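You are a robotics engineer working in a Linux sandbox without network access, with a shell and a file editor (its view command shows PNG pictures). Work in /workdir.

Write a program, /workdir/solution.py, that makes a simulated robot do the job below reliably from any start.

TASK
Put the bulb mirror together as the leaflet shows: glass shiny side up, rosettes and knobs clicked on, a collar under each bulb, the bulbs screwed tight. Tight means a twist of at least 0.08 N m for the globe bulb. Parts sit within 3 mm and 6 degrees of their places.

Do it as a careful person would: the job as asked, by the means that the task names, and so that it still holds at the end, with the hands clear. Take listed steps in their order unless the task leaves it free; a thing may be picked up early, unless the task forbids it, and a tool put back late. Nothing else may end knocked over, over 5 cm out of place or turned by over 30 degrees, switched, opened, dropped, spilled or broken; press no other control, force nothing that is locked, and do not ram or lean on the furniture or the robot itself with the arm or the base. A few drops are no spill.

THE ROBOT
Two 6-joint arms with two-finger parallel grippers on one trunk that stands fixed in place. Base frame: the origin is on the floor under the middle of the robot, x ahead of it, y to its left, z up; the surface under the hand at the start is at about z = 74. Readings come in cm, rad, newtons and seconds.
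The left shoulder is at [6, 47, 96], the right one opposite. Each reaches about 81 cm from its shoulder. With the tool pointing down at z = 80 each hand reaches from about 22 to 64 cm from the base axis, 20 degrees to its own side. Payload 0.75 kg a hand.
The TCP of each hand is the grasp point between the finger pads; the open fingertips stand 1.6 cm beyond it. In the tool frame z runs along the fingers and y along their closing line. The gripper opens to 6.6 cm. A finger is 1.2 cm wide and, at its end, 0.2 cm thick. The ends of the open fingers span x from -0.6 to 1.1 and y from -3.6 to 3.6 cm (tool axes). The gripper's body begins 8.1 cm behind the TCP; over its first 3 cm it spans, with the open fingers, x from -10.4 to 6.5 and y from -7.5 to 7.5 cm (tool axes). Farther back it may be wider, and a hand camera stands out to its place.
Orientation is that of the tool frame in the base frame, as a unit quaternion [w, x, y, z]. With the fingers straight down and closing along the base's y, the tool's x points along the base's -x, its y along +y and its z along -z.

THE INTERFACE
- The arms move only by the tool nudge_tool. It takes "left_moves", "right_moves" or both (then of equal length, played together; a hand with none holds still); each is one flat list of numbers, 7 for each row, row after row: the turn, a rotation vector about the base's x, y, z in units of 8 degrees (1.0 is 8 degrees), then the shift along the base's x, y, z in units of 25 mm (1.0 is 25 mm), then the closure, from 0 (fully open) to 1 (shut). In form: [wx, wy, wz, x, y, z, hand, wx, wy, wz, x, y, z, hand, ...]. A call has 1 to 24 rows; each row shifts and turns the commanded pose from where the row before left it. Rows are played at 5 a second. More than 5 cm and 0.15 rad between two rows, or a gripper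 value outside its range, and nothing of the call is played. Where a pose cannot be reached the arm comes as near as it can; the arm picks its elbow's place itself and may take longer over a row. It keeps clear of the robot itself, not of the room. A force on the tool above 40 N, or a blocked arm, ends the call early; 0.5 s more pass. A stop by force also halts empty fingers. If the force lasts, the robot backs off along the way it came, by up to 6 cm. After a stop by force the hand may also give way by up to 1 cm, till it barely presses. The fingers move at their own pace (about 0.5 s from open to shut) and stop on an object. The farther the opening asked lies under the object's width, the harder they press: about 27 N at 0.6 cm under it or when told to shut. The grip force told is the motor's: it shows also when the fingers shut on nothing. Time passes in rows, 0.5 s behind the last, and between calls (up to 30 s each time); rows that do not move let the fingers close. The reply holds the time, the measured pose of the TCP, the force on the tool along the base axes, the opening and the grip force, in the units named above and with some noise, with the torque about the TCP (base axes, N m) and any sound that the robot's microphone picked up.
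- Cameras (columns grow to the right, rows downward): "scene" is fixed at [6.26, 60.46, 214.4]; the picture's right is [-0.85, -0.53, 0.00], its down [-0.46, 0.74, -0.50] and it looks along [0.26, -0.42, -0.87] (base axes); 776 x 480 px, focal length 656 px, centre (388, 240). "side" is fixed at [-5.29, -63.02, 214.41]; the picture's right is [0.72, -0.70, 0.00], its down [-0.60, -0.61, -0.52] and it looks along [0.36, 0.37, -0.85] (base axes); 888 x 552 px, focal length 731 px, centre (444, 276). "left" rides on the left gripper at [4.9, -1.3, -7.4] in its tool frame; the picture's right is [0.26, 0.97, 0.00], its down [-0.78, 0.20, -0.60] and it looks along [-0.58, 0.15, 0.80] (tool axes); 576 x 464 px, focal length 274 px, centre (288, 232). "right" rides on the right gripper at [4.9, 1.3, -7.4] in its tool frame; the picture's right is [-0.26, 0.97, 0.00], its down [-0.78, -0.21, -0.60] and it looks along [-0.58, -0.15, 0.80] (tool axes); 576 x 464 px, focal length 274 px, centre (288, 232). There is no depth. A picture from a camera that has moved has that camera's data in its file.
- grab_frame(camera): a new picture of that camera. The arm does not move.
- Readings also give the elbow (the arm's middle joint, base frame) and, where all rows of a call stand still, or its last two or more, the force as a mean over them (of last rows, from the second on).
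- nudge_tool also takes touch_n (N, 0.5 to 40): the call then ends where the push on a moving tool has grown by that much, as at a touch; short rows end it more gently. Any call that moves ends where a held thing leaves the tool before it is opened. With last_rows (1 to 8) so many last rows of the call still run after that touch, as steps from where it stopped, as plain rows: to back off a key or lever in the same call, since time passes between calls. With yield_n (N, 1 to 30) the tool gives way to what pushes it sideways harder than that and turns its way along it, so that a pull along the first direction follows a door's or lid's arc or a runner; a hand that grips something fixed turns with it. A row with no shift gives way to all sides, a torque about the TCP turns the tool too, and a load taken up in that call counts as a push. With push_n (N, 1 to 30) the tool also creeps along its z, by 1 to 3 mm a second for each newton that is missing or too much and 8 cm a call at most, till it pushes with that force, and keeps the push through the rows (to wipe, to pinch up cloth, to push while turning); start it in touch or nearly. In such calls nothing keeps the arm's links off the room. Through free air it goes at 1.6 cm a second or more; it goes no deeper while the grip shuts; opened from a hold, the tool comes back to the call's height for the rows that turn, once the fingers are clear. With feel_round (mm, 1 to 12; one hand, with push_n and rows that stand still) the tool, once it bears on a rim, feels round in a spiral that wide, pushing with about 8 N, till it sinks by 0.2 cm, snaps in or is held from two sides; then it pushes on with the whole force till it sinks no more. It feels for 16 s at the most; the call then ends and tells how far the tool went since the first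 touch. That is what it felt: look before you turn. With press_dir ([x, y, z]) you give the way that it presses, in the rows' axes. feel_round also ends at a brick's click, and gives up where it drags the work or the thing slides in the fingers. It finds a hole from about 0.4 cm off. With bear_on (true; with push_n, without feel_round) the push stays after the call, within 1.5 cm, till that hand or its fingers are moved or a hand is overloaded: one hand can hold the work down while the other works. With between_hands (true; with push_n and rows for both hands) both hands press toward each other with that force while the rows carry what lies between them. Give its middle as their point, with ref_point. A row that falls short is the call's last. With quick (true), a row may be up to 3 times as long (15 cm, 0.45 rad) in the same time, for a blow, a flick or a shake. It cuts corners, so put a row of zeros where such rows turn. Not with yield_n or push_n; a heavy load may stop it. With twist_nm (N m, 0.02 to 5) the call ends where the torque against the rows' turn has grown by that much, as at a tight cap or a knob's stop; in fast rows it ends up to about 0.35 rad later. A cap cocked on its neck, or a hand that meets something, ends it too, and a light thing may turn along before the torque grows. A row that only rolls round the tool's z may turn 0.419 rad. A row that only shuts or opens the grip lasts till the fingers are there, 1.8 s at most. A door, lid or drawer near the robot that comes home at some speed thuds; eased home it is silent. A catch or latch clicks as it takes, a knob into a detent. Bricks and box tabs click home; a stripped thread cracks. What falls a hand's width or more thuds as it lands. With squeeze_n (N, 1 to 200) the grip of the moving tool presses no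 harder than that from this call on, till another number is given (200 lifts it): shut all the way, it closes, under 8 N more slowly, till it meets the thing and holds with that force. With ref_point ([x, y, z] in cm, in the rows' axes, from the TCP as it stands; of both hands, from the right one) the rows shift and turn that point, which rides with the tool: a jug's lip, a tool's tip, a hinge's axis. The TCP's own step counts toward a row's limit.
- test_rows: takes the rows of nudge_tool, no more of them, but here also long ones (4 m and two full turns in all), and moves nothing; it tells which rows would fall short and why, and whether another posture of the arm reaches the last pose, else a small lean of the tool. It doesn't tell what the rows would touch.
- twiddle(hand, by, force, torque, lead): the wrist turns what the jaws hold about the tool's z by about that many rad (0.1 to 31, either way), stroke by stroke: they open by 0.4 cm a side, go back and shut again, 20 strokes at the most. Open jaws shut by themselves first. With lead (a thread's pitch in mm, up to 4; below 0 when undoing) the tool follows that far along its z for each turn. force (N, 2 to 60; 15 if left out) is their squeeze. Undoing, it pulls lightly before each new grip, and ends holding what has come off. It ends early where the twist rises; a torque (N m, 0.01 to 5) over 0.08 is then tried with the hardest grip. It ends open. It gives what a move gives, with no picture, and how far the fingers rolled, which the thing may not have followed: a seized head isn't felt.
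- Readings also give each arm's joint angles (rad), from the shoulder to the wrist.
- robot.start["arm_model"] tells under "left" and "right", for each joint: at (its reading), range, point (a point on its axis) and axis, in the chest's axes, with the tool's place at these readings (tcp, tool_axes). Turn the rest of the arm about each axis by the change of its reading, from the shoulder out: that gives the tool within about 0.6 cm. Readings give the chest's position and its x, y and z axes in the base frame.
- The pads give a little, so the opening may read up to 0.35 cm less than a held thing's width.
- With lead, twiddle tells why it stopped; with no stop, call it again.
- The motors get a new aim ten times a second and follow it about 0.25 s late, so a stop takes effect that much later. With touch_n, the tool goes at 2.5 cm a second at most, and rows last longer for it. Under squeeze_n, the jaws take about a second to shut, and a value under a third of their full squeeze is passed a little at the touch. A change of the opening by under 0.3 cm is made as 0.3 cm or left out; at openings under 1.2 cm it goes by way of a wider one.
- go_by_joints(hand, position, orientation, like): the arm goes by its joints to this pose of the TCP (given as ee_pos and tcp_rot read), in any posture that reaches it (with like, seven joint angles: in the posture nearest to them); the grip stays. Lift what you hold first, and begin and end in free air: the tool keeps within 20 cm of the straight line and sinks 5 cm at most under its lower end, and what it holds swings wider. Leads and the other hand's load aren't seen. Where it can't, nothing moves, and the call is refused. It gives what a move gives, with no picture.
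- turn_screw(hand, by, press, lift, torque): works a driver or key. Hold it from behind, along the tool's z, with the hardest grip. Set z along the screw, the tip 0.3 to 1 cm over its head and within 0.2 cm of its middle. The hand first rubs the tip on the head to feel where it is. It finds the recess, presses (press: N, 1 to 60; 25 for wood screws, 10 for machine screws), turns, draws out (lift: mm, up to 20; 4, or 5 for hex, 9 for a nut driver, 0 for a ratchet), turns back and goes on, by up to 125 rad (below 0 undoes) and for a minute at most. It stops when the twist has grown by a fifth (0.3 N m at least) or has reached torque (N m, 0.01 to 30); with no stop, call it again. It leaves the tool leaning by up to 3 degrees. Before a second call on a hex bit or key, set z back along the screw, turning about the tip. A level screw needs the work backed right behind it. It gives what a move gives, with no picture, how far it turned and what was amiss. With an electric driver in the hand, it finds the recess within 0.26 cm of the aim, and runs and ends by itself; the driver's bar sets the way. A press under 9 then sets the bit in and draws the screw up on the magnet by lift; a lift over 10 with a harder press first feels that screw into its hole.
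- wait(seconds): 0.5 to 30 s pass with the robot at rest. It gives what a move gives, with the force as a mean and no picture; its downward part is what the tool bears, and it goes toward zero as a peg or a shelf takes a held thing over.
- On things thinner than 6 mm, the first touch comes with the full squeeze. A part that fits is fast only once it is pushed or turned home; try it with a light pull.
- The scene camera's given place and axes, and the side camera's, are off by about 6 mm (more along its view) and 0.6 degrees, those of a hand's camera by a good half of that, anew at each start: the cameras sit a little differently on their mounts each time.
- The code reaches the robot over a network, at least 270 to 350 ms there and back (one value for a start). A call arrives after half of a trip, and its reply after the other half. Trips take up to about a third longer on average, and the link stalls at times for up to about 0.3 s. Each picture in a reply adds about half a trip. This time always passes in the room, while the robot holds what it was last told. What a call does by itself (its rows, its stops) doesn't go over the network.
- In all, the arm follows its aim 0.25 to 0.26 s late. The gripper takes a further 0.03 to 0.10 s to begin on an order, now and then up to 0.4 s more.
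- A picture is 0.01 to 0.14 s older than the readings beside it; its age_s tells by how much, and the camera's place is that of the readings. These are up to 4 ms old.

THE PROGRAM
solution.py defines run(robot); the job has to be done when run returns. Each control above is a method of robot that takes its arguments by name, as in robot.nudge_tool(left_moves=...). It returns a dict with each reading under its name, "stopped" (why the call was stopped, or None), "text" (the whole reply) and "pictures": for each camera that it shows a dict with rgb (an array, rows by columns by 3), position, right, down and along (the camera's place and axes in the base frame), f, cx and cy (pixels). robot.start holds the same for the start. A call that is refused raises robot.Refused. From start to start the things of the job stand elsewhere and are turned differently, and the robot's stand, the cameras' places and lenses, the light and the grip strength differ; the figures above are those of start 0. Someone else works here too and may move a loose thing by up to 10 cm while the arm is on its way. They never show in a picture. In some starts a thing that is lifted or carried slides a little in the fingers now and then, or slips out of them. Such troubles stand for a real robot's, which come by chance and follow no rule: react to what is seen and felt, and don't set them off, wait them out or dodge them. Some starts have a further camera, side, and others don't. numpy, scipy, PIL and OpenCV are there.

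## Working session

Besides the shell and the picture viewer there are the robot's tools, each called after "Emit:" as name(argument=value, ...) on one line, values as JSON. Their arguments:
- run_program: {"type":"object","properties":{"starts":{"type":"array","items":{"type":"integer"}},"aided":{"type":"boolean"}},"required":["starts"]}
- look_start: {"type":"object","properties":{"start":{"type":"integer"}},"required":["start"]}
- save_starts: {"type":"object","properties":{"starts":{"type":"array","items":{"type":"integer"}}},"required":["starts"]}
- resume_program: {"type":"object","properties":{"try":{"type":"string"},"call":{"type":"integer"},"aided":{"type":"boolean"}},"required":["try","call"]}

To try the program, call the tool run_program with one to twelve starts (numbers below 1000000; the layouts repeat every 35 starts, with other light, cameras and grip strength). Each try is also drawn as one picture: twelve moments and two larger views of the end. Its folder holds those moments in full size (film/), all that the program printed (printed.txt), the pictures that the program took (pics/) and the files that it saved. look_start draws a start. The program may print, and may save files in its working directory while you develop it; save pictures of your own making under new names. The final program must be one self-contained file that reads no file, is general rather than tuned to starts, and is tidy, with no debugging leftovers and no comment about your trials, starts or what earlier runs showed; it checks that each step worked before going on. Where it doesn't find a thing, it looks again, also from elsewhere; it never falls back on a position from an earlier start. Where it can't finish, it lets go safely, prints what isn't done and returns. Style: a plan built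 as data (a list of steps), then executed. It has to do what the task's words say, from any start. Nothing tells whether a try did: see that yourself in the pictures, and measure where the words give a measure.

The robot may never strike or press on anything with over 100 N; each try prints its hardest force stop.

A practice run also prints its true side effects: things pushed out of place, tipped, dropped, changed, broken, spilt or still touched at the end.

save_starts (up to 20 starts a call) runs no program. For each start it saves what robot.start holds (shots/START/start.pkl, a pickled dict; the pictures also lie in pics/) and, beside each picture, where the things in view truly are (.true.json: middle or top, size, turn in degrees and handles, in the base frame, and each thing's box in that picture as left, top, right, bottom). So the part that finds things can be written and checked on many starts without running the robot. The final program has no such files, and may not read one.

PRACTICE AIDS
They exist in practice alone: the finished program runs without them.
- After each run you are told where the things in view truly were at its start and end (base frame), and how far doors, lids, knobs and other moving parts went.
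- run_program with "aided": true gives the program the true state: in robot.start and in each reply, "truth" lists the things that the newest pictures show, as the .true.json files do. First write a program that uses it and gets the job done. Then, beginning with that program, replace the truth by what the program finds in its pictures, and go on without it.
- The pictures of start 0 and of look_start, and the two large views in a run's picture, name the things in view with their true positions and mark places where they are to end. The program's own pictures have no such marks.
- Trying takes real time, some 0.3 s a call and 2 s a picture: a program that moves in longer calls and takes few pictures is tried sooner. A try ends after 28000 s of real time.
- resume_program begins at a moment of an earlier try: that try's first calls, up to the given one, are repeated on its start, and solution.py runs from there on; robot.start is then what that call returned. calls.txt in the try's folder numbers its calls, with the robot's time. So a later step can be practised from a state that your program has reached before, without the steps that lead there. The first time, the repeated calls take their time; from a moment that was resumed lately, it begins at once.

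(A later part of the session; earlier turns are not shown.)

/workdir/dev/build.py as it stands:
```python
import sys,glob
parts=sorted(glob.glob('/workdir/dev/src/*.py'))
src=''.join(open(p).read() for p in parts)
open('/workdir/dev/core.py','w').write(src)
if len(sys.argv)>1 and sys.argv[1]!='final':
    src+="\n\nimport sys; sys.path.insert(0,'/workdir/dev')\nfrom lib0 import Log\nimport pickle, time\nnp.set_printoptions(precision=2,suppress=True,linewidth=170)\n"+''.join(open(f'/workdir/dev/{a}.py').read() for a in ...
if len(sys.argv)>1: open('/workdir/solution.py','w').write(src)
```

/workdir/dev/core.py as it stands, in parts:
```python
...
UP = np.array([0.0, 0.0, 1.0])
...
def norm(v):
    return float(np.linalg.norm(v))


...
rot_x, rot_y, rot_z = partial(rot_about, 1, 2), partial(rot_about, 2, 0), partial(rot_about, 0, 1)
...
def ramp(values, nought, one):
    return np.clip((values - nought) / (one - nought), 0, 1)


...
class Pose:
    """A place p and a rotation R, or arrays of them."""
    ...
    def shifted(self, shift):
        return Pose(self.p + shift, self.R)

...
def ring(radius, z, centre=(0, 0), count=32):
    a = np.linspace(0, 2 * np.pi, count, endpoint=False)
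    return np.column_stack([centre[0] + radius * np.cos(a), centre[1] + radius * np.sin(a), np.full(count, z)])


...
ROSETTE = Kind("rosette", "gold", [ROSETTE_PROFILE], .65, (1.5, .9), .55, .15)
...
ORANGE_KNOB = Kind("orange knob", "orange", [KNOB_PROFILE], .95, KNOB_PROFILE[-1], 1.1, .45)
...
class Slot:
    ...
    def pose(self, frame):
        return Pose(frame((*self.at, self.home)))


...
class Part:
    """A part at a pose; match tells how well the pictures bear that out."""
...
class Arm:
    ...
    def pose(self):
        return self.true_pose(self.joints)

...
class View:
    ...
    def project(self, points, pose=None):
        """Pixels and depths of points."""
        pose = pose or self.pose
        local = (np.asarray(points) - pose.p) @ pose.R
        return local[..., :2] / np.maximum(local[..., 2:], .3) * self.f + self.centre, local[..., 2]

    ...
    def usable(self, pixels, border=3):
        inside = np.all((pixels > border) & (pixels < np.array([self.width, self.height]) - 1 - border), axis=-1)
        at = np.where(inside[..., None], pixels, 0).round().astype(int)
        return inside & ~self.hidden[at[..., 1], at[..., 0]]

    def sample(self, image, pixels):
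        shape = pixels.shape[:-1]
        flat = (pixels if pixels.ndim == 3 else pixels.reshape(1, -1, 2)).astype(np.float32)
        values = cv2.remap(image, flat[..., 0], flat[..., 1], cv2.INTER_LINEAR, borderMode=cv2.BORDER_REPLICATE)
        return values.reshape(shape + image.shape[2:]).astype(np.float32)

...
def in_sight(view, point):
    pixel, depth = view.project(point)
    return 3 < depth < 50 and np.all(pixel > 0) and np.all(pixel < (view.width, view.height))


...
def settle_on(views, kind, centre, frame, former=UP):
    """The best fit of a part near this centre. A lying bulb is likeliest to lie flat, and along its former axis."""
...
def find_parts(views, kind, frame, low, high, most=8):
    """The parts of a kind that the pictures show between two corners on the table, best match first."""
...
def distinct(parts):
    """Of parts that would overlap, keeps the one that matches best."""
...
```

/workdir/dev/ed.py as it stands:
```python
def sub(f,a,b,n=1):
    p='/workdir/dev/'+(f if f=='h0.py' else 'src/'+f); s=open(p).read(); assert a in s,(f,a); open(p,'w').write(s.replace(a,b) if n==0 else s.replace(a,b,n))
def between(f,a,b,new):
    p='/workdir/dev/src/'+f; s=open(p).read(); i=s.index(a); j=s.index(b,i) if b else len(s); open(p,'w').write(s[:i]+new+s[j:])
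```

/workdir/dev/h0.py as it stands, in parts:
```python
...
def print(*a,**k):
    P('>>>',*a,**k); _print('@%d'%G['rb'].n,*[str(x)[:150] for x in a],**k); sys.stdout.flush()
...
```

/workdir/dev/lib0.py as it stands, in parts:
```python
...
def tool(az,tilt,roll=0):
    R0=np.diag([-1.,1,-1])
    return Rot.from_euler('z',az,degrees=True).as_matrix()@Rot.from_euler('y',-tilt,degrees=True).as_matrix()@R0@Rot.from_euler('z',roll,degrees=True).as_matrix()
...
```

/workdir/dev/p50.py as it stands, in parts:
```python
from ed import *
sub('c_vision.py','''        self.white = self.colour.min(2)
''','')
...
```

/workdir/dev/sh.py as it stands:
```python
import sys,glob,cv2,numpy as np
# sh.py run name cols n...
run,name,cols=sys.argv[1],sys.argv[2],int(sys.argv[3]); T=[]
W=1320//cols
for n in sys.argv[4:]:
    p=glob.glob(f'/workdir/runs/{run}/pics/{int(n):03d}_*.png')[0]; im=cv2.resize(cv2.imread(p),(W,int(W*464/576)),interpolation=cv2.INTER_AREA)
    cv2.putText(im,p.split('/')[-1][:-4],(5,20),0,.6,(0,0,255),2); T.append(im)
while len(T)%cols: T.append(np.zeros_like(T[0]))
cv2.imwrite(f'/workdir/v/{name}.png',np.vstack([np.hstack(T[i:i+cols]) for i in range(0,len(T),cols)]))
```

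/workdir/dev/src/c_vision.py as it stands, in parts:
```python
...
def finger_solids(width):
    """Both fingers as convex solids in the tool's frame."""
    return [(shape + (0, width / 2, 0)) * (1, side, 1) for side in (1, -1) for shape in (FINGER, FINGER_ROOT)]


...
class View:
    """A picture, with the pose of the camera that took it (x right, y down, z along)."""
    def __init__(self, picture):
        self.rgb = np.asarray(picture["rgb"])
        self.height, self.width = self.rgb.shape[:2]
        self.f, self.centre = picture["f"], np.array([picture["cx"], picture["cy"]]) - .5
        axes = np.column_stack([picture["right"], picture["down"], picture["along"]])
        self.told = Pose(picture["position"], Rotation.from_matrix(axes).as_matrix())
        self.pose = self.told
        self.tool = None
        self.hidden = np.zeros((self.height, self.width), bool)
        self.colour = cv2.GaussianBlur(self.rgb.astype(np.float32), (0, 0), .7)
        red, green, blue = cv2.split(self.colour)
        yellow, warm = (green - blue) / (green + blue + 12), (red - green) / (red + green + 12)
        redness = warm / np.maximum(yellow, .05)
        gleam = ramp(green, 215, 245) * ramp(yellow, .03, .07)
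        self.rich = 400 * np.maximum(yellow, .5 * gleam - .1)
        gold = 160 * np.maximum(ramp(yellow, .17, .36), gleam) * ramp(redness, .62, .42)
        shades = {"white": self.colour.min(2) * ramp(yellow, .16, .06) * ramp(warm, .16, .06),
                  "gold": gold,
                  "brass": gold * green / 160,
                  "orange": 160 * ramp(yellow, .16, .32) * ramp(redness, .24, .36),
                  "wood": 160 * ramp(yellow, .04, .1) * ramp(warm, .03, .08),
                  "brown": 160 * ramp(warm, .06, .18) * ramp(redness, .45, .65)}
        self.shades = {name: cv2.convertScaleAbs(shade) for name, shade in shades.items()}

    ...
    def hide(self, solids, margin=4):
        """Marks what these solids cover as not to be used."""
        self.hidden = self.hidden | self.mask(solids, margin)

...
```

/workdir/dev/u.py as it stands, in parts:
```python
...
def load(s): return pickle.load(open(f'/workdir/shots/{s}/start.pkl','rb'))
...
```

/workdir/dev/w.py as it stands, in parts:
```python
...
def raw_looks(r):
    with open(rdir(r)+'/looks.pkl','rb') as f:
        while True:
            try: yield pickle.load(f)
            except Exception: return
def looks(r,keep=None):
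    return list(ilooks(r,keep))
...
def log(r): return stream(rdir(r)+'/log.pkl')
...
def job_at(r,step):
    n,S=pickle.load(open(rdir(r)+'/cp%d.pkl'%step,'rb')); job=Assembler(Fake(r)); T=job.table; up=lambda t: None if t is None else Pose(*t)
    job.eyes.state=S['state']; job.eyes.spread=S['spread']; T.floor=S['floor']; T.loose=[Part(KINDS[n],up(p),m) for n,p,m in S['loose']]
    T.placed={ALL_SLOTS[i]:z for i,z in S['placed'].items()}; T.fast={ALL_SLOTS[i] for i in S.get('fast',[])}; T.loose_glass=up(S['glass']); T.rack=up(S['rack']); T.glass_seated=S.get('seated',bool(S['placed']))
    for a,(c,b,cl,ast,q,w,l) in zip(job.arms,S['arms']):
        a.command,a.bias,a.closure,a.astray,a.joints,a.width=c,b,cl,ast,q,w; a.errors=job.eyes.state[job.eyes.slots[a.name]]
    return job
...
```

View /workdir/v/a.png

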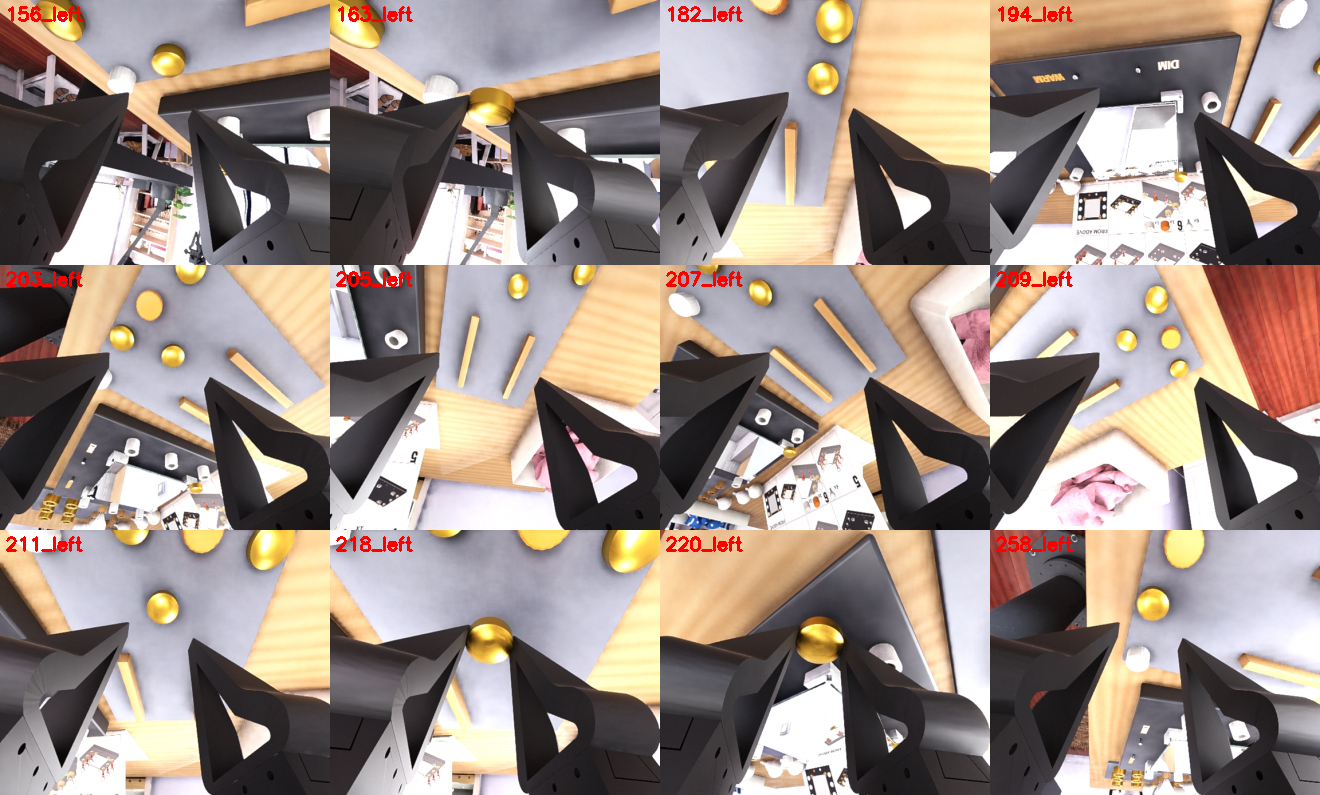

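```bash
cd /workdir/dev; cat q66.py; cat q50.py; cat both.sh; ls ../shots | wc -l; cat > q71.py <<'E'
from vv import *
import glob
rows=[]
for d in sorted(glob.glob('/workdir/runs/04[45]_*')+glob.glob('/workdir/runs/050_*')):
    out=[]
    for side in ('left','right'):
        ps=sorted(glob.glob(d+f'/pics/*_{side}.png'),key=lambda p:int(p.split('/')[-1].split('_')[0]))[9:14]
        ims=[cv2.imread(p) for p in ps]
        out+= [np.mean([im.mean() for im in ims]), np.mean([(im[...,2]>250).mean() for im in ims])]
    rows.append((d.split('/')[-1],*out))
for r in sorted(rows,key=lambda r:-r[1]): print(r[0],np.round(r[1:],2))
E
python3 q71.py
```

```text
from w import *
import glob
old=open('final_v1.py').read()
OLD={}; OLD.update(core.__dict__)
exec(old[old.index('def bulb_axes'):old.index('def neck_evidence')]+old[old.index('def settle_on'):old.index('def distinct')],OLD)
seen=set(); R=[]
for d in sorted(glob.glob('/workdir/runs/04[1-9]_*'))[::-1]:
    s=int(d.split('start')[1])
    if not os.path.exists(d+'/looks.pkl') or (s%35,d[-12:-9][:3]>'047') in seen: continue
    R.append(d); seen.add((s%35,d[-12:-9][:3]>'047'))
for d in R[int(sys.argv[1])::2]:
    r=os.path.basename(d); V=[]
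    for v in ilooks(r,lambda L:L['tag']=='map the table' and L['arm']=='right'):
        V.append(v)
        if len(V)==8: break
    if not V or not V[0].truth: continue
    frame=V[-1].frame; T={tuple(t['centre']):t for v in V for t in v.truth if 'globe' in t['name']}
    F=[t for v in V for t in v.truth if 'frame' in t['name']]; off=np.r_[frame.p[:2]-F[0]['centre'][:2],0] if F else 0
    line=''
    for f in (OLD['find_parts'],core.find_parts):
        P=[p for p in f(V,BULB,frame,frame.p[:2]+(-26,-62),frame.p[:2]+(35,-17)) if p.match>.5]
        e=[min([(norm(p.pose((0,0,3.85))-c-off),p.match) for p in P],default=(9,0)) for c in np.array(list(T))]
        line+=' | found %d extra %d bad %s low %d'%(sum(x[0]<2.5 for x in e),len(P)-sum(x[0]<4 for x in e),[('%.1f m%.2f'%x) for x in e if .95<x[0]<4],sum(x[1]<SURE for x in e))
    print(r,len(T),line)
from w import *
import collections,time
def layouts():
    L=collections.defaultdict(list)
    for p in sorted(glob.glob('/workdir/runs/*/cp3.pkl')):
        r,s=p.split('/')[-2].split('_start'); L[int(s)%35].append(r[1:]+'_'+s)
    return L
def job3(r):
    job=job_at(r,4 if os.path.exists(rdir(r)+'/cp4.pkl') and int(r[:2])>=42 else 3)
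    if int(r[:2])<46: job.table.floor[(XS>=TRUNK_X)&(XS<16.6)]=TABLE_Z
    return job
def all_errors():
    seen={}
    for rs in layouts().values():
        for r in rs: seen[r.split('_')[1]]=pickle.load(open(rdir(r)+'/cp3.pkl','rb'))[1]['state']
    return list(seen.values())
def set_errors(job,state):
    job.eyes.state[3:]=state[3:]
    for a in job.arms: a.errors=job.eyes.state[job.eyes.slots[a.name]]
if __name__=='__main__':
    E=all_errors(); print(len(E))
    for k,rs in sorted(layouts().items())[int(sys.argv[1])::2]:
        job=job3(rs[-1]); out=[]
        for e in E[::3]:
            set_errors(job,e); p=plan_glass(job.left,job.table); out.append('X' if p is None else '%d%s'%(round(p[0]/DEG/10),'+-'[p[1]<0]))
        print(k,job.eyes.frame.p[:2],job.table.glass.p[:2],' '.join(out),flush=True)
#!/bin/bash
f=$1; shift
(OMP_NUM_THREADS=1 python3 $f 0 "$@" > /tmp/o0 2>&1 & OMP_NUM_THREADS=1 python3 $f 1 "$@" > /tmp/o1 2>&1; wait); cat /tmp/o0 /tmp/o1 | sort -n
35
050_start763 [137.92   0.21 142.82   0.22]
045_start707 [132.23   0.17 106.61   0.02]
044_start194 [123.81   0.06 112.1    0.02]
045_start704 [123.45   0.07 117.42   0.14]
045_start705 [123.44   0.1   97.52   0.  ]
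050_start751 [122.15   0.09 113.1    0.02]
044_start209 [121.57   0.09 103.09   0.01]
044_start186 [119.27   0.08 106.32   0.  ]
044_start208 [119.2    0.04 104.28   0.  ]
044_start196 [118.2    0.04  86.85   0.  ]
045_start709 [116.42   0.06  97.04   0.  ]
045_start713 [115.83   0.06 104.52   0.  ]
045_start700 [114.88   0.05 100.78   0.  ]
045_start712 [114.6    0.07 108.47   0.  ]
044_start185 [114.52   0.07 106.5    0.01]
050_start750 [114.17   0.03 102.46   0.  ]
044_start205 [114.08   0.05  94.22   0.  ]
050_start761 [113.9    0.05 106.27   0.02]
050_start738 [113.26   0.04 101.58   0.01]
045_start708 [113.15   0.05 102.59   0.  ]
050_start752 [111.77   0.05 102.95   0.03]
044_start195 [111.26   0.03 101.08   0.01]
050_start760 [111.23   0.01 119.73   0.12]
050_start766 [110.83   0.03 110.92   0.  ]
045_start729 [110.77   0.02 108.31   0.  ]
045_start702 [109.91   0.06 100.85   0.02]
050_start749 [108.54   0.    96.12   0.01]
050_start757 [108.32   0.03 104.09   0.02]
044_start207 [107.73   0.02  98.15   0.  ]
044_start216 [107.37   0.   107.72   0.03]
044_start199 [101.58   0.02  93.8    0.01]
044_start202 [101.05   0.   103.64   0.02]
045_start703 [ 98.68   0.02 106.57   0.05]
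050_start753 [ 98.52   0.01 104.69   0.01]
045_start701 [ 97.05   0.   128.25   0.14]
050_start758 [ 94.66   0.   101.13   0.  ]
```

```bash
cd /workdir; python3 dev/sh.py 050_start763 a 5 737 742 746 751 757 761 767 776 1035 1041 1050 1150 1155 1159 1168 1214 1221 1272 1277 1286 1374 1381 1390 1443 1448 1457 1507 1514 1518 1524; python3 - <<'E'
import json,glob
for n in (761,767,776,1035,1041,1050,1272,1277,1286,1374,1381,1390,1443,1448,1457,1507,1514):
    j=json.load(open(glob.glob(f'/workdir/runs/050_start763/pics/{n:03d}_*.json')[0])); print(n,j['position'],[round(x,2) for x in j['along']])
E
```

```text
761 [35.68, 13.94, 93.61] [0.91, 0.17, -0.38]
767 [36.8, 14.45, 87.69] [0.91, 0.16, -0.38]
776 [34.07, 7.18, 100.64] [0.58, -0.04, -0.82]
1035 [32.06, 12.4, 93.94] [0.92, 0.01, -0.38]
1041 [33.19, 12.77, 87.91] [0.92, 0.01, -0.38]
1050 [29.6, 5.38, 99.58] [0.64, -0.06, -0.76]
1272 [40.21, 14.28, 94.07] [0.92, 0.01, -0.38]
1277 [41.34, 14.28, 87.77] [0.92, 0.0, -0.39]
1286 [36.15, 8.85, 99.58] [0.62, -0.17, -0.77]
1374 [53.73, 25.35, 91.84] [0.21, -0.42, -0.88]
1381 [53.97, 25.03, 86.85] [0.24, -0.43, -0.87]
1390 [35.59, 6.54, 99.71] [0.64, -0.07, -0.76]
1443 [44.5, 22.18, 93.99] [0.41, -0.81, -0.41]
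1448 [44.51, 21.03, 87.87] [0.41, -0.82, -0.39]
1457 [35.05, 6.54, 99.48] [0.64, -0.07, -0.76]
1507 [43.89, 22.71, 94.22] [0.42, -0.81, -0.4]
1514 [43.94, 21.36, 90.84] [0.43, -0.83, -0.35]
```

View /workdir/v/a.png

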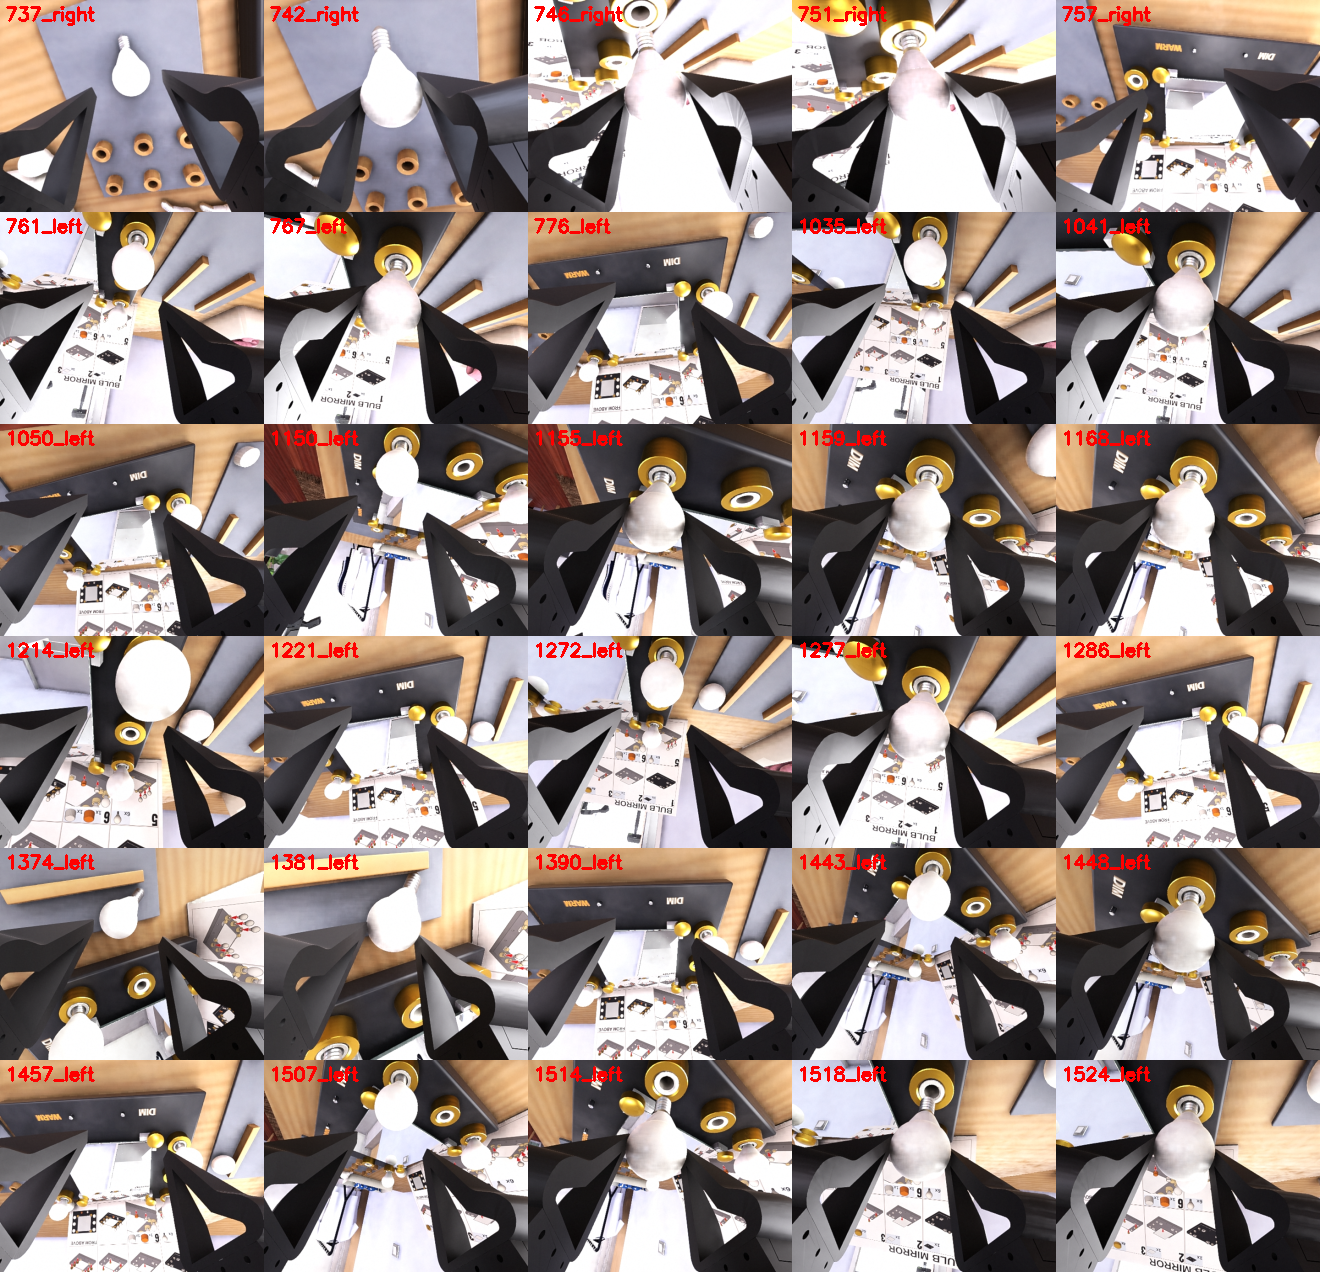

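```bash
cd /workdir/dev; cat > q72.py <<'E'
from w import *
import glob
R=[]
for d in sorted(glob.glob('/workdir/runs/04[1-9]_*')):
    if not os.path.exists(d+'/log.pkl'): continue
    r=os.path.basename(d); L=[x for x in log(r) if x[1]=='nudge_tool']
    for i in range(len(L)-2):
        k=L[i][2]
        if k.get('squeeze_n') in (15,20):
            a='left' if 'left_moves' in k else 'right'
            j=i+1+(L[i+1][2].get('squeeze_n')==200)
            if a+'_moves' not in L[j][2] or 'squeeze_n' in L[j][2]: continue
            rows=np.reshape(L[j][2][a+'_moves'],(-1,7))
            if rows[:,5].sum()*2.5<2: continue
            R.append((L[j][3][a+'_ee_pos'][2]-L[j-1][3][a+'_ee_pos'][2],k['squeeze_n'],r,L[j][0],L[j][3]['stopped']))
R.sort(key=lambda x:x[0]); print(len(R)); 
for x in R[:14]: print(x)
print(np.percentile([x[0] for x in R],[1,5,50,95]))
E
python3 q72.py
cp -r src src_bak9; cat > p59.py <<'E'
from ed import *
sub('c_vision.py','''        shades = {"white"''','''        orange, glaring = ramp(yellow, .16, .32) * ramp(redness, .24, .36), ramp(red, 240, 250) * ramp(yellow, .18, .26)
        shades = {"white"''')
sub('c_vision.py','''"orange": 160 * ramp(yellow, .16, .32) * ramp(redness, .24, .36),''','''"orange": 160 * np.maximum(orange, glaring),''')
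E
PYTHONPATH=. python3 p59.py; python3 build.py; cat > q73.py <<'E'
from w import *
import glob,final_v2 as OLD
seen=set(); R=[]
for d in sorted(glob.glob('/workdir/runs/04[0-9]_*'))[::-1]:
    s=int(d.split('start')[1])
    if not os.path.exists(d+'/looks.pkl') or s%35 in seen or not os.path.exists(d+'/cp3.pkl'): continue
    R.append(d); seen.add(s%35)
def mk(M,L,g):
    p,Rm=L['pose']; c=L['centre']; rgb=cv2.imdecode(L['jpg'],1).astype(np.float32)
    rgb=np.clip(rgb*g+(g-1)*40,0,255).astype(np.uint8)
    v=M.View(dict(rgb=rgb,f=L['f'],cx=c[0]+.5,cy=c[1]+.5,position=p,right=Rm[:,0],down=Rm[:,1],along=Rm[:,2]))
    v.tool=M.Pose(*L['tool']); v.hide([v.tool(s) for s in finger_solids(L['S']['arms'][0][5])]); return v
for d in R[int(sys.argv[1])::2][:int(sys.argv[2])]:
    r=os.path.basename(d); Ls=[]
    for L in raw_looks(r):
        if L['tag']=='map the table' and L['arm']=='left': Ls.append(L)
        if len(Ls)==5: break
    if len(Ls)<5: continue
    fr=Ls[-1]['S']['state']; ref=None; line=r
    for M,g in ((OLD,1),(core,1),(OLD,1.4),(core,1.4),(core,1.7)):
        frame=M.Pose((fr[0],fr[1],0),rot_z(fr[2])); V=[mk(M,L,g) for L in Ls]
        P=[p for kind in (M.ROSETTE,M.WHITE_KNOB,M.ORANGE_KNOB) for p in M.find_parts(V,kind,frame,frame.p[:2]+(-26,17),frame.p[:2]+(35,58)) if p.match>.5]
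        D=M.distinct(P)
        if ref is None: ref=[p for p in D if p.match>.7]
        s=''
        for q in ref:
            near=[p for p in P if norm(p.centre-q.centre)<1.5]
            right=max([p.match for p in near if p.kind.name==q.kind.name],default=0); wrong=max([p.match for p in near if p.kind.name!=q.kind.name],default=0)
            if right<.8 or wrong>right-.12: s+=' %s%.2f/%.2f'%(q.kind.name[0],right,wrong)
        ex=[p for p in D if all(norm(p.centre-q.centre)>1.5 for q in ref)]
        line+=' |%s%s'%(s,''.join(' +%s%.2f'%(p.kind.name[0],p.match) for p in ex))
    print(len(ref),line,flush=True)
E
time ./both.sh q73.py 9
```

```text
840
(-0.009999999999990905, 15, '049_start256', 357, None)
(0.030000000000001137, 15, '042_start81', 531, None)
(0.6300000000000097, 15, '049_start256', 125, None)
(2.700000000000003, 15, '043_start131', 834, None)
(2.719999999999999, 15, '049_start143', 302, None)
(2.719999999999999, 15, '049_start178', 303, None)
(2.740000000000009, 15, '048_start240', 387, None)
(2.75, 15, '041_start57', 637, None)
(2.75, 15, '042_start64', 839, None)
(2.75, 20, '043_start105', 404, None)
(2.75, 15, '049_start108', 289, None)
(2.759999999999991, 15, '047_start213', 206, None)
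(2.769999999999996, 15, '048_start234', 155, None)
(2.769999999999996, 15, '049_start240', 328, None)
[2.75 2.86 3.09 3.3 ]
5 046_start195 | +o0.53 | +o0.53 | o0.00/0.75 w0.74/0.00 +r0.61 | w0.74/0.00 +r0.61 | o0.72/0.59 w0.76/0.00
6 046_start185 | | | r0.79/0.61 o0.00/0.90 w0.73/0.00 +w0.53 | r0.79/0.61 o0.90/0.90 w0.73/0.00 +w0.53 | o0.81/0.88 w0.69/0.00
6 046_start196 | | | o0.00/0.74 | | o0.77/0.66 w0.70/0.00
6 046_start202 | o0.98/0.91 w0.71/0.00 | o0.98/0.91 w0.71/0.00 | o0.00/0.88 w0.68/0.00 | o0.95/0.88 w0.68/0.00 | o0.91/0.94 w0.64/0.00
6 046_start207 | o0.89/0.81 w0.77/0.00 | o0.89/0.81 w0.77/0.00 | o0.51/0.85 w0.76/0.00 +w0.51 | o0.89/0.85 w0.76/0.00 +w0.51 | r0.76/0.61 o0.89/0.86 w0.72/0.00
6 046_start208 | | | o0.00/0.71 | | w0.62/0.00 +r0.53
6 046_start209 | | | o0.00/0.71 | | r0.00/0.59 o0.81/0.70 w0.78/0.00 +w0.52
6 046_start216 | o0.92/0.83 | o0.92/0.83 | o0.00/0.91 w0.77/0.00 +w0.58 | o0.92/0.91 w0.77/0.00 +w0.58 | r0.76/0.64 o0.89/0.86 w0.76/0.00
6 046_start702 | w0.76/0.00 +w0.68 | w0.76/0.00 +w0.68 | o0.51/0.88 w0.70/0.00 | o0.87/0.88 w0.70/0.00 | o0.86/0.92 w0.67/0.00
6 048_start236 | +w0.53 | +w0.53 | o0.00/0.74 w0.74/0.00 | w0.74/0.00 | o0.79/0.58 w0.56/0.00 +r0.52
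6 049_start213 | | | o0.00/0.67 w0.80/0.00 +w0.50 | w0.80/0.00 +w0.50 | w0.74/0.00 +r0.54
6 049_start227 | r0.80/0.56 r0.79/0.61 | r0.80/0.56 r0.79/0.61 | o0.00/0.77 w0.74/0.00 r0.69/0.57 r0.75/0.62 | o0.88/0.77 w0.74/0.00 r0.69/0.58 r0.75/0.62 | r0.75/0.60 o0.82/0.82 w0.59/0.00 r0.66/0.52 r0.70/0.59
6 049_start232 | | | w0.75/0.00 o0.00/0.75 +w0.51 | w0.75/0.00 o0.85/0.75 +w0.51 | w0.51/0.00 o0.79/0.86
6 049_start234 | | | o0.00/0.69 w0.76/0.00 | w0.76/0.00 | o0.82/0.76 w0.00/0.00 +r0.58 +r0.56
6 049_start238 | | | o0.00/0.84 w0.74/0.00 | o0.94/0.84 w0.74/0.00 | o0.91/0.84 w0.70/0.00
6 049_start239 | | | o0.00/0.72 w0.77/0.00 | w0.77/0.00 | w0.67/0.00
6 049_start240 | r0.97/0.94 o0.93/0.82 | r0.97/0.94 o0.93/0.82 | o0.00/0.90 | r0.98/0.88 o0.90/0.90 | r0.85/0.80 o0.85/0.88
6 049_start256 | o0.92/0.88 | o0.92/0.88 | o0.00/0.88 | o0.89/0.88 | o0.85/0.86
real	2m28.865s
user	4m23.223s
sys	0m0.846s
```

```bash
cd /workdir/dev; cat > q74.py <<'E'
from w import *
import glob
seen=set(); R=[]
for d in sorted(glob.glob('/workdir/runs/04[0-9]_*'))[::-1]:
    s=int(d.split('start')[1])
    if not os.path.exists(d+'/looks.pkl') or s in seen or not os.path.exists(d+'/cp3.pkl'): continue
    R.append(d); seen.add(s)
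def mk(M,L,g):
    p,Rm=L['pose']; c=L['centre']; rgb=cv2.imdecode(L['jpg'],1).astype(np.float32)
    rgb=np.clip(rgb*g+(g-1)*40,0,255).astype(np.uint8)
    v=M.View(dict(rgb=rgb,f=L['f'],cx=c[0]+.5,cy=c[1]+.5,position=p,right=Rm[:,0],down=Rm[:,1],along=Rm[:,2]))
    v.tool=M.Pose(*L['tool']); v.hide([v.tool(s) for s in finger_solids(L['S']['arms'][0][5])]); return v
def sheen(views,part):
    points=part.pose(np.vstack([ring(r,part.kind.height-.1*(part.kind is ROSETTE),count=12) for r in (.4,.85)])); out=[]
    for view in views:
        pixels=view.project(points)[0]
        if in_sight(view,part.centre) and view.usable(pixels).all():
            c=view.sample(view.colour,pixels); out.append(np.median(np.linalg.norm(c-np.median(c,0),axis=1)))
    return np.median(out) if out else np.nan
for d in R[int(sys.argv[1])::2]:
    r=os.path.basename(d); Ls=[]
    for L in raw_looks(r):
        if L['tag']=='map the table' and L['arm']=='left': Ls.append(L)
        if len(Ls)==5: break
    if len(Ls)<5: continue
    job=job_at(r,3); line=r
    for g in (1,1.4,1.7):
        V=[mk(core,L,g) for L in Ls]
        K=[p for p in job.table.loose if p.kind is ORANGE_KNOB and p.match>.7][:1]; Ro=[p for p in job.table.loose if p.kind is ROSETTE and p.match>.7]
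        if not K: continue
        asr=settle_on(V,ROSETTE,K[0].centre-UP*.3,job.eyes.frame)
        line+=' | knob %4.1f asros %4.1f ros %s askn %s'%(sheen(V,K[0]),sheen(V,asr),'%3.0f'%min(sheen(V,p) for p in Ro),'%3.0f'%min(sheen(V,Part(ORANGE_KNOB,p.pose.shifted(-UP*.3))) for p in Ro))
    print(line,flush=True)
E
time ./both.sh q74.py; cat > q75.py <<'E'
from w import *
for r,n in (('49_256',125),('49_256',357),('42_81',531)):
    print(r,n); 
    for m,name,k,rep in log(r):
        if n-26<=m<=n+12:
            T=[t for t in rep.get('truth') or [] if 'globe' in t['name'] and t['centre'][2]>81.6 and t['centre'][2]<83]
            a='left' if 'left_moves' in k or k.get('camera')=='left' else 'right'
            print(m,name[:4],a[0],np.array(rep[a+'_ee_pos']),'w%.1f'%rep[a+'_width'],k.get('squeeze_n',''),rep.get('heard',''),(rep['stopped'] or '')[:60],[(t['name'][-6:],np.array(t['centre']),t['yaw'],t.get('tilt')) for t in T]) if T or m>=n-1 and m<=n+1 else None
E
python3 q75.py
```

```text
040_start49 | knob  2.5 asros  2.9 ros  33 askn  27 | knob  3.2 asros  3.3 ros  28 askn  24 | knob  2.4 asros  3.2 ros  17 askn  15
040_start53 | knob  1.8 asros  1.7 ros  29 askn  18 | knob  2.3 asros  2.3 ros  24 askn  18 | knob  1.6 asros  1.6 ros  17 askn   5
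041_start43 | knob  2.2 asros  3.1 ros  33 askn  31 | knob  2.6 asros  3.7 ros  31 askn  29 | knob  2.2 asros  1.6 ros  25 askn  24
041_start46 | knob  2.1 asros  2.1 ros  31 askn  29 | knob  2.3 asros  1.4 ros  26 askn  22 | knob  2.9 asros  2.0 ros  24 askn  20
041_start57 | knob  2.6 asros  2.3 ros  37 askn  32 | knob  3.1 asros  3.4 ros  31 askn  29 | knob  3.0 asros  3.3 ros  19 askn  21
041_start60 | knob  2.3 asros  2.9 ros  36 askn  33 | knob  2.5 asros  2.8 ros  28 askn  27 | knob  2.9 asros  2.7 ros  23 askn  20
041_start73 | knob  2.8 asros  2.4 ros  38 askn  38 | knob  2.9 asros  3.0 ros  27 askn  33 | knob  2.1 asros  2.3 ros  27 askn  28
042_start54 | knob  1.6 asros  1.7 ros  19 askn  18 | knob  1.8 asros  1.6 ros  21 askn  20 | knob  1.2 asros  1.3 ros  11 askn  16
042_start63 | knob  2.9 asros  2.2 ros  27 askn  25 | knob  3.1 asros  2.5 ros  29 askn  27 | knob  3.3 asros  3.0 ros  22 askn  22
042_start64 | knob  2.5 asros  2.9 ros  31 askn  26 | knob  2.9 asros  3.1 ros  24 askn  22 | knob  2.0 asros  2.6 ros  18 askn  15
042_start81 | knob  2.0 asros  2.3 ros  29 askn  28 | knob  2.3 asros  2.4 ros  26 askn  19 | knob  2.8 asros  2.8 ros  20 askn  12
043_start105 | knob  2.0 asros  1.8 ros  38 askn  27 | knob  1.9 asros  2.0 ros  35 askn  30 | knob  1.1 asros  1.7 ros  25 askn  19
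043_start106 | knob  3.8 asros  3.1 ros  26 askn  23 | knob  5.0 asros  3.8 ros  23 askn  23 | knob  5.8 asros  5.0 ros  17 askn  17
043_start107 | knob  2.8 asros  2.6 ros  29 askn  27 | knob  3.5 asros  3.0 ros  30 askn  27 | knob  2.6 asros  2.6 ros  18 askn  16
043_start109 | knob  2.1 asros  1.9 ros  33 askn  35 | knob  2.9 asros  2.5 ros  34 askn  33 | knob  2.0 asros  2.0 ros  24 askn  25
043_start110 | knob  1.5 asros  1.7 ros  34 askn  30 | knob  1.6 asros  1.8 ros  29 askn  30 | knob  1.5 asros  1.9 ros  27 askn  23
043_start112 | knob  1.7 asros  1.8 ros  32 askn  32 | knob  2.1 asros  4.9 ros  30 askn  28 | knob  2.0 asros  2.4 ros  23 askn  18
043_start121 | knob  1.8 asros  1.7 ros  34 askn  32 | knob  2.1 asros  2.0 ros  31 askn  30 | knob  1.9 asros  1.7 ros  20 askn  19
043_start122 | knob  2.6 asros  2.5 ros  19 askn  25 | knob  2.6 asros  2.5 ros  20 askn  22 | knob  3.2 asros  3.0 ros  14 askn  14
043_start128 | knob  2.4 asros  2.2 ros  31 askn  23 | knob  2.8 asros  2.5 ros  30 askn  24 | knob  2.3 asros  1.5 ros  22 askn  15
043_start131 | knob  1.8 asros  1.6 ros  38 askn  31 | knob  1.5 asros  1.8 ros  26 askn  27 | knob  1.5 asros  1.9 ros  25 askn  24
043_start134 | knob  2.1 asros  2.3 ros  34 askn  29 | knob  2.2 asros  2.5 ros  30 askn  27 | knob  1.9 asros  2.0 ros  22 askn  21
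043_start136 | knob  1.9 asros  1.9 ros  39 askn  35 | knob  2.2 asros  2.2 ros  36 askn  27 | knob  2.1 asros  2.0 ros  29 askn  24
046_start185 | knob  2.5 asros  2.7 ros  19 askn  24 | knob  3.6 asros  3.8 ros  21 askn  22 | knob  3.5 asros  4.6 ros  24 askn  21
046_start195 | knob  1.3 asros  1.1 ros  32 askn  31 | knob  1.6 asros  1.3 ros  32 askn  27 | knob  0.7 asros  0.5 ros  27 askn  20
046_start196 | knob  1.7 asros  2.0 ros  39 askn  35 | knob  1.5 asros  4.3 ros  34 askn  31 | knob  1.1 asros  4.9 ros  28 askn  23
046_start199 | knob  1.7 asros  1.3 ros  27 askn  29 | knob  2.1 asros  2.2 ros  23 askn  24 | knob  1.7 asros  1.7 ros  19 askn  19
046_start202
046_start205 | knob  2.3 asros  2.2 ros  27 askn  25 | knob  2.2 asros  2.2 ros  27 askn  23 | knob  2.2 asros  1.8 ros  19 askn  19
046_start207 | knob  1.2 asros  1.4 ros  26 askn  25 | knob  1.2 asros  1.3 ros  23 askn  23 | knob  1.1 asros  1.1 ros  15 askn  12
046_start208 | knob  2.8 asros  2.8 ros  26 askn  27 | knob  3.2 asros  2.8 ros  33 askn  26 | knob  3.3 asros  3.0 ros  29 askn  26
046_start209 | knob  1.7 asros  1.6 ros  46 askn  41 | knob  1.6 asros  1.8 ros  32 askn  31 | knob  1.5 asros  1.1 ros  28 askn  22
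046_start216 | knob  1.9 asros  1.9 ros  15 askn  23 | knob  2.5 asros  2.1 ros  21 askn  32 | knob  2.0 asros  1.4 ros  22 askn  27
046_start702 | knob  2.1 asros  1.8 ros  25 askn  25 | knob  2.6 asros  2.7 ros  25 askn  27 | knob  1.6 asros  2.0 ros  12 askn  17
046_start703 | knob  1.4 asros  1.4 ros  29 askn  30 | knob  1.6 asros  1.6 ros  31 askn  33 | knob  1.7 asros  2.0 ros  22 askn  24
048_start236 | knob  1.6 asros  1.8 ros  34 askn  32 | knob  1.6 asros  1.7 ros  24 askn  22 | knob  2.1 asros  1.9 ros  22 askn  23
049_start108 | knob  2.8 asros  2.6 ros  37 askn  36 | knob  1.9 asros  1.2 ros  24 askn  27 | knob  1.5 asros  1.8 ros  23 askn  28
049_start143 | knob  1.9 asros  2.1 ros  30 askn  28 | knob  2.1 asros  1.9 ros  35 askn  39 | knob  2.0 asros  2.9 ros  26 askn  29
049_start178 | knob  2.3 asros  2.3 ros  36 askn  44 | knob  3.0 asros  4.1 ros  30 askn  31 | knob  1.1 asros  1.6 ros  28 askn  31
049_start213 | knob  2.6 asros  2.4 ros  32 askn  31 | knob  3.3 asros  2.8 ros  29 askn  27 | knob  1.4 asros  2.0 ros  18 askn  21
049_start221 | knob  2.1 asros  2.1 ros  30 askn  28 | knob  2.4 asros  2.2 ros  28 askn  30 | knob  2.0 asros  1.9 ros  25 askn  23
049_start227 | knob  2.6 asros  2.1 ros  16 askn  22 | knob  3.3 asros  2.5 ros  23 askn  26 | knob  2.9 asros  3.2 ros  17 askn  15
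049_start232 | knob  2.1 asros  2.2 ros  37 askn  30 | knob  1.9 asros  2.6 ros  32 askn  28 | knob  1.6 asros  1.9 ros  22 askn  21
049_start234 | knob  2.4 asros  2.3 ros  33 askn  27 | knob  1.8 asros  1.7 ros  27 askn  23 | knob  2.6 asros  2.2 ros  27 askn  16
049_start238 | knob  2.7 asros  2.2 ros  34 askn  35 | knob  2.7 asros  1.9 ros  24 askn  25 | knob  2.7 asros  1.7 ros  20 askn  19
049_start239 | knob  1.8 asros  1.8 ros  28 askn  25 | knob  2.5 asros  2.7 ros  27 askn  25 | knob  2.4 asros  1.7 ros  20 askn  18
049_start240 | knob  2.9 asros  2.7 ros  34 askn  29 | knob  2.9 asros  3.1 ros  32 askn  31 | knob  1.9 asros  2.1 ros  22 askn  19
049_start256 | knob  2.3 asros  2.3 ros  32 askn  29 | knob  2.3 asros  1.9 ros  30 askn  30 | knob  2.8 asros  2.5 ros  21 askn  23
49_256 125
100 nudg r [ 59.71 -34.55  83.88] w4.3    [('e bulb', array([ 59.4, -34.2,  81.8]), -88.0, 2)]
real	0m33.787s
user	0m59.005s
sys	0m1.351s
Traceback (most recent call last):
  File "/workdir/dev/q75.py", line 8, in <module>
    print(m,name[:4],a[0],np.array(rep[a+'_ee_pos']),'w%.1f'%rep[a+'_width'],k.get('squeeze_n',''),rep.get('heard',''),(rep['stopped'] or '')[:60],[(t['name'][-6:],np.array(t['centre']),t['yaw'],t.get('tilt')) for t in T]) if T or m>=n-1 and m<=n+1 else None
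                                   ~~~^^^^^^^^^^^^^
KeyError: 'right_ee_pos'
```

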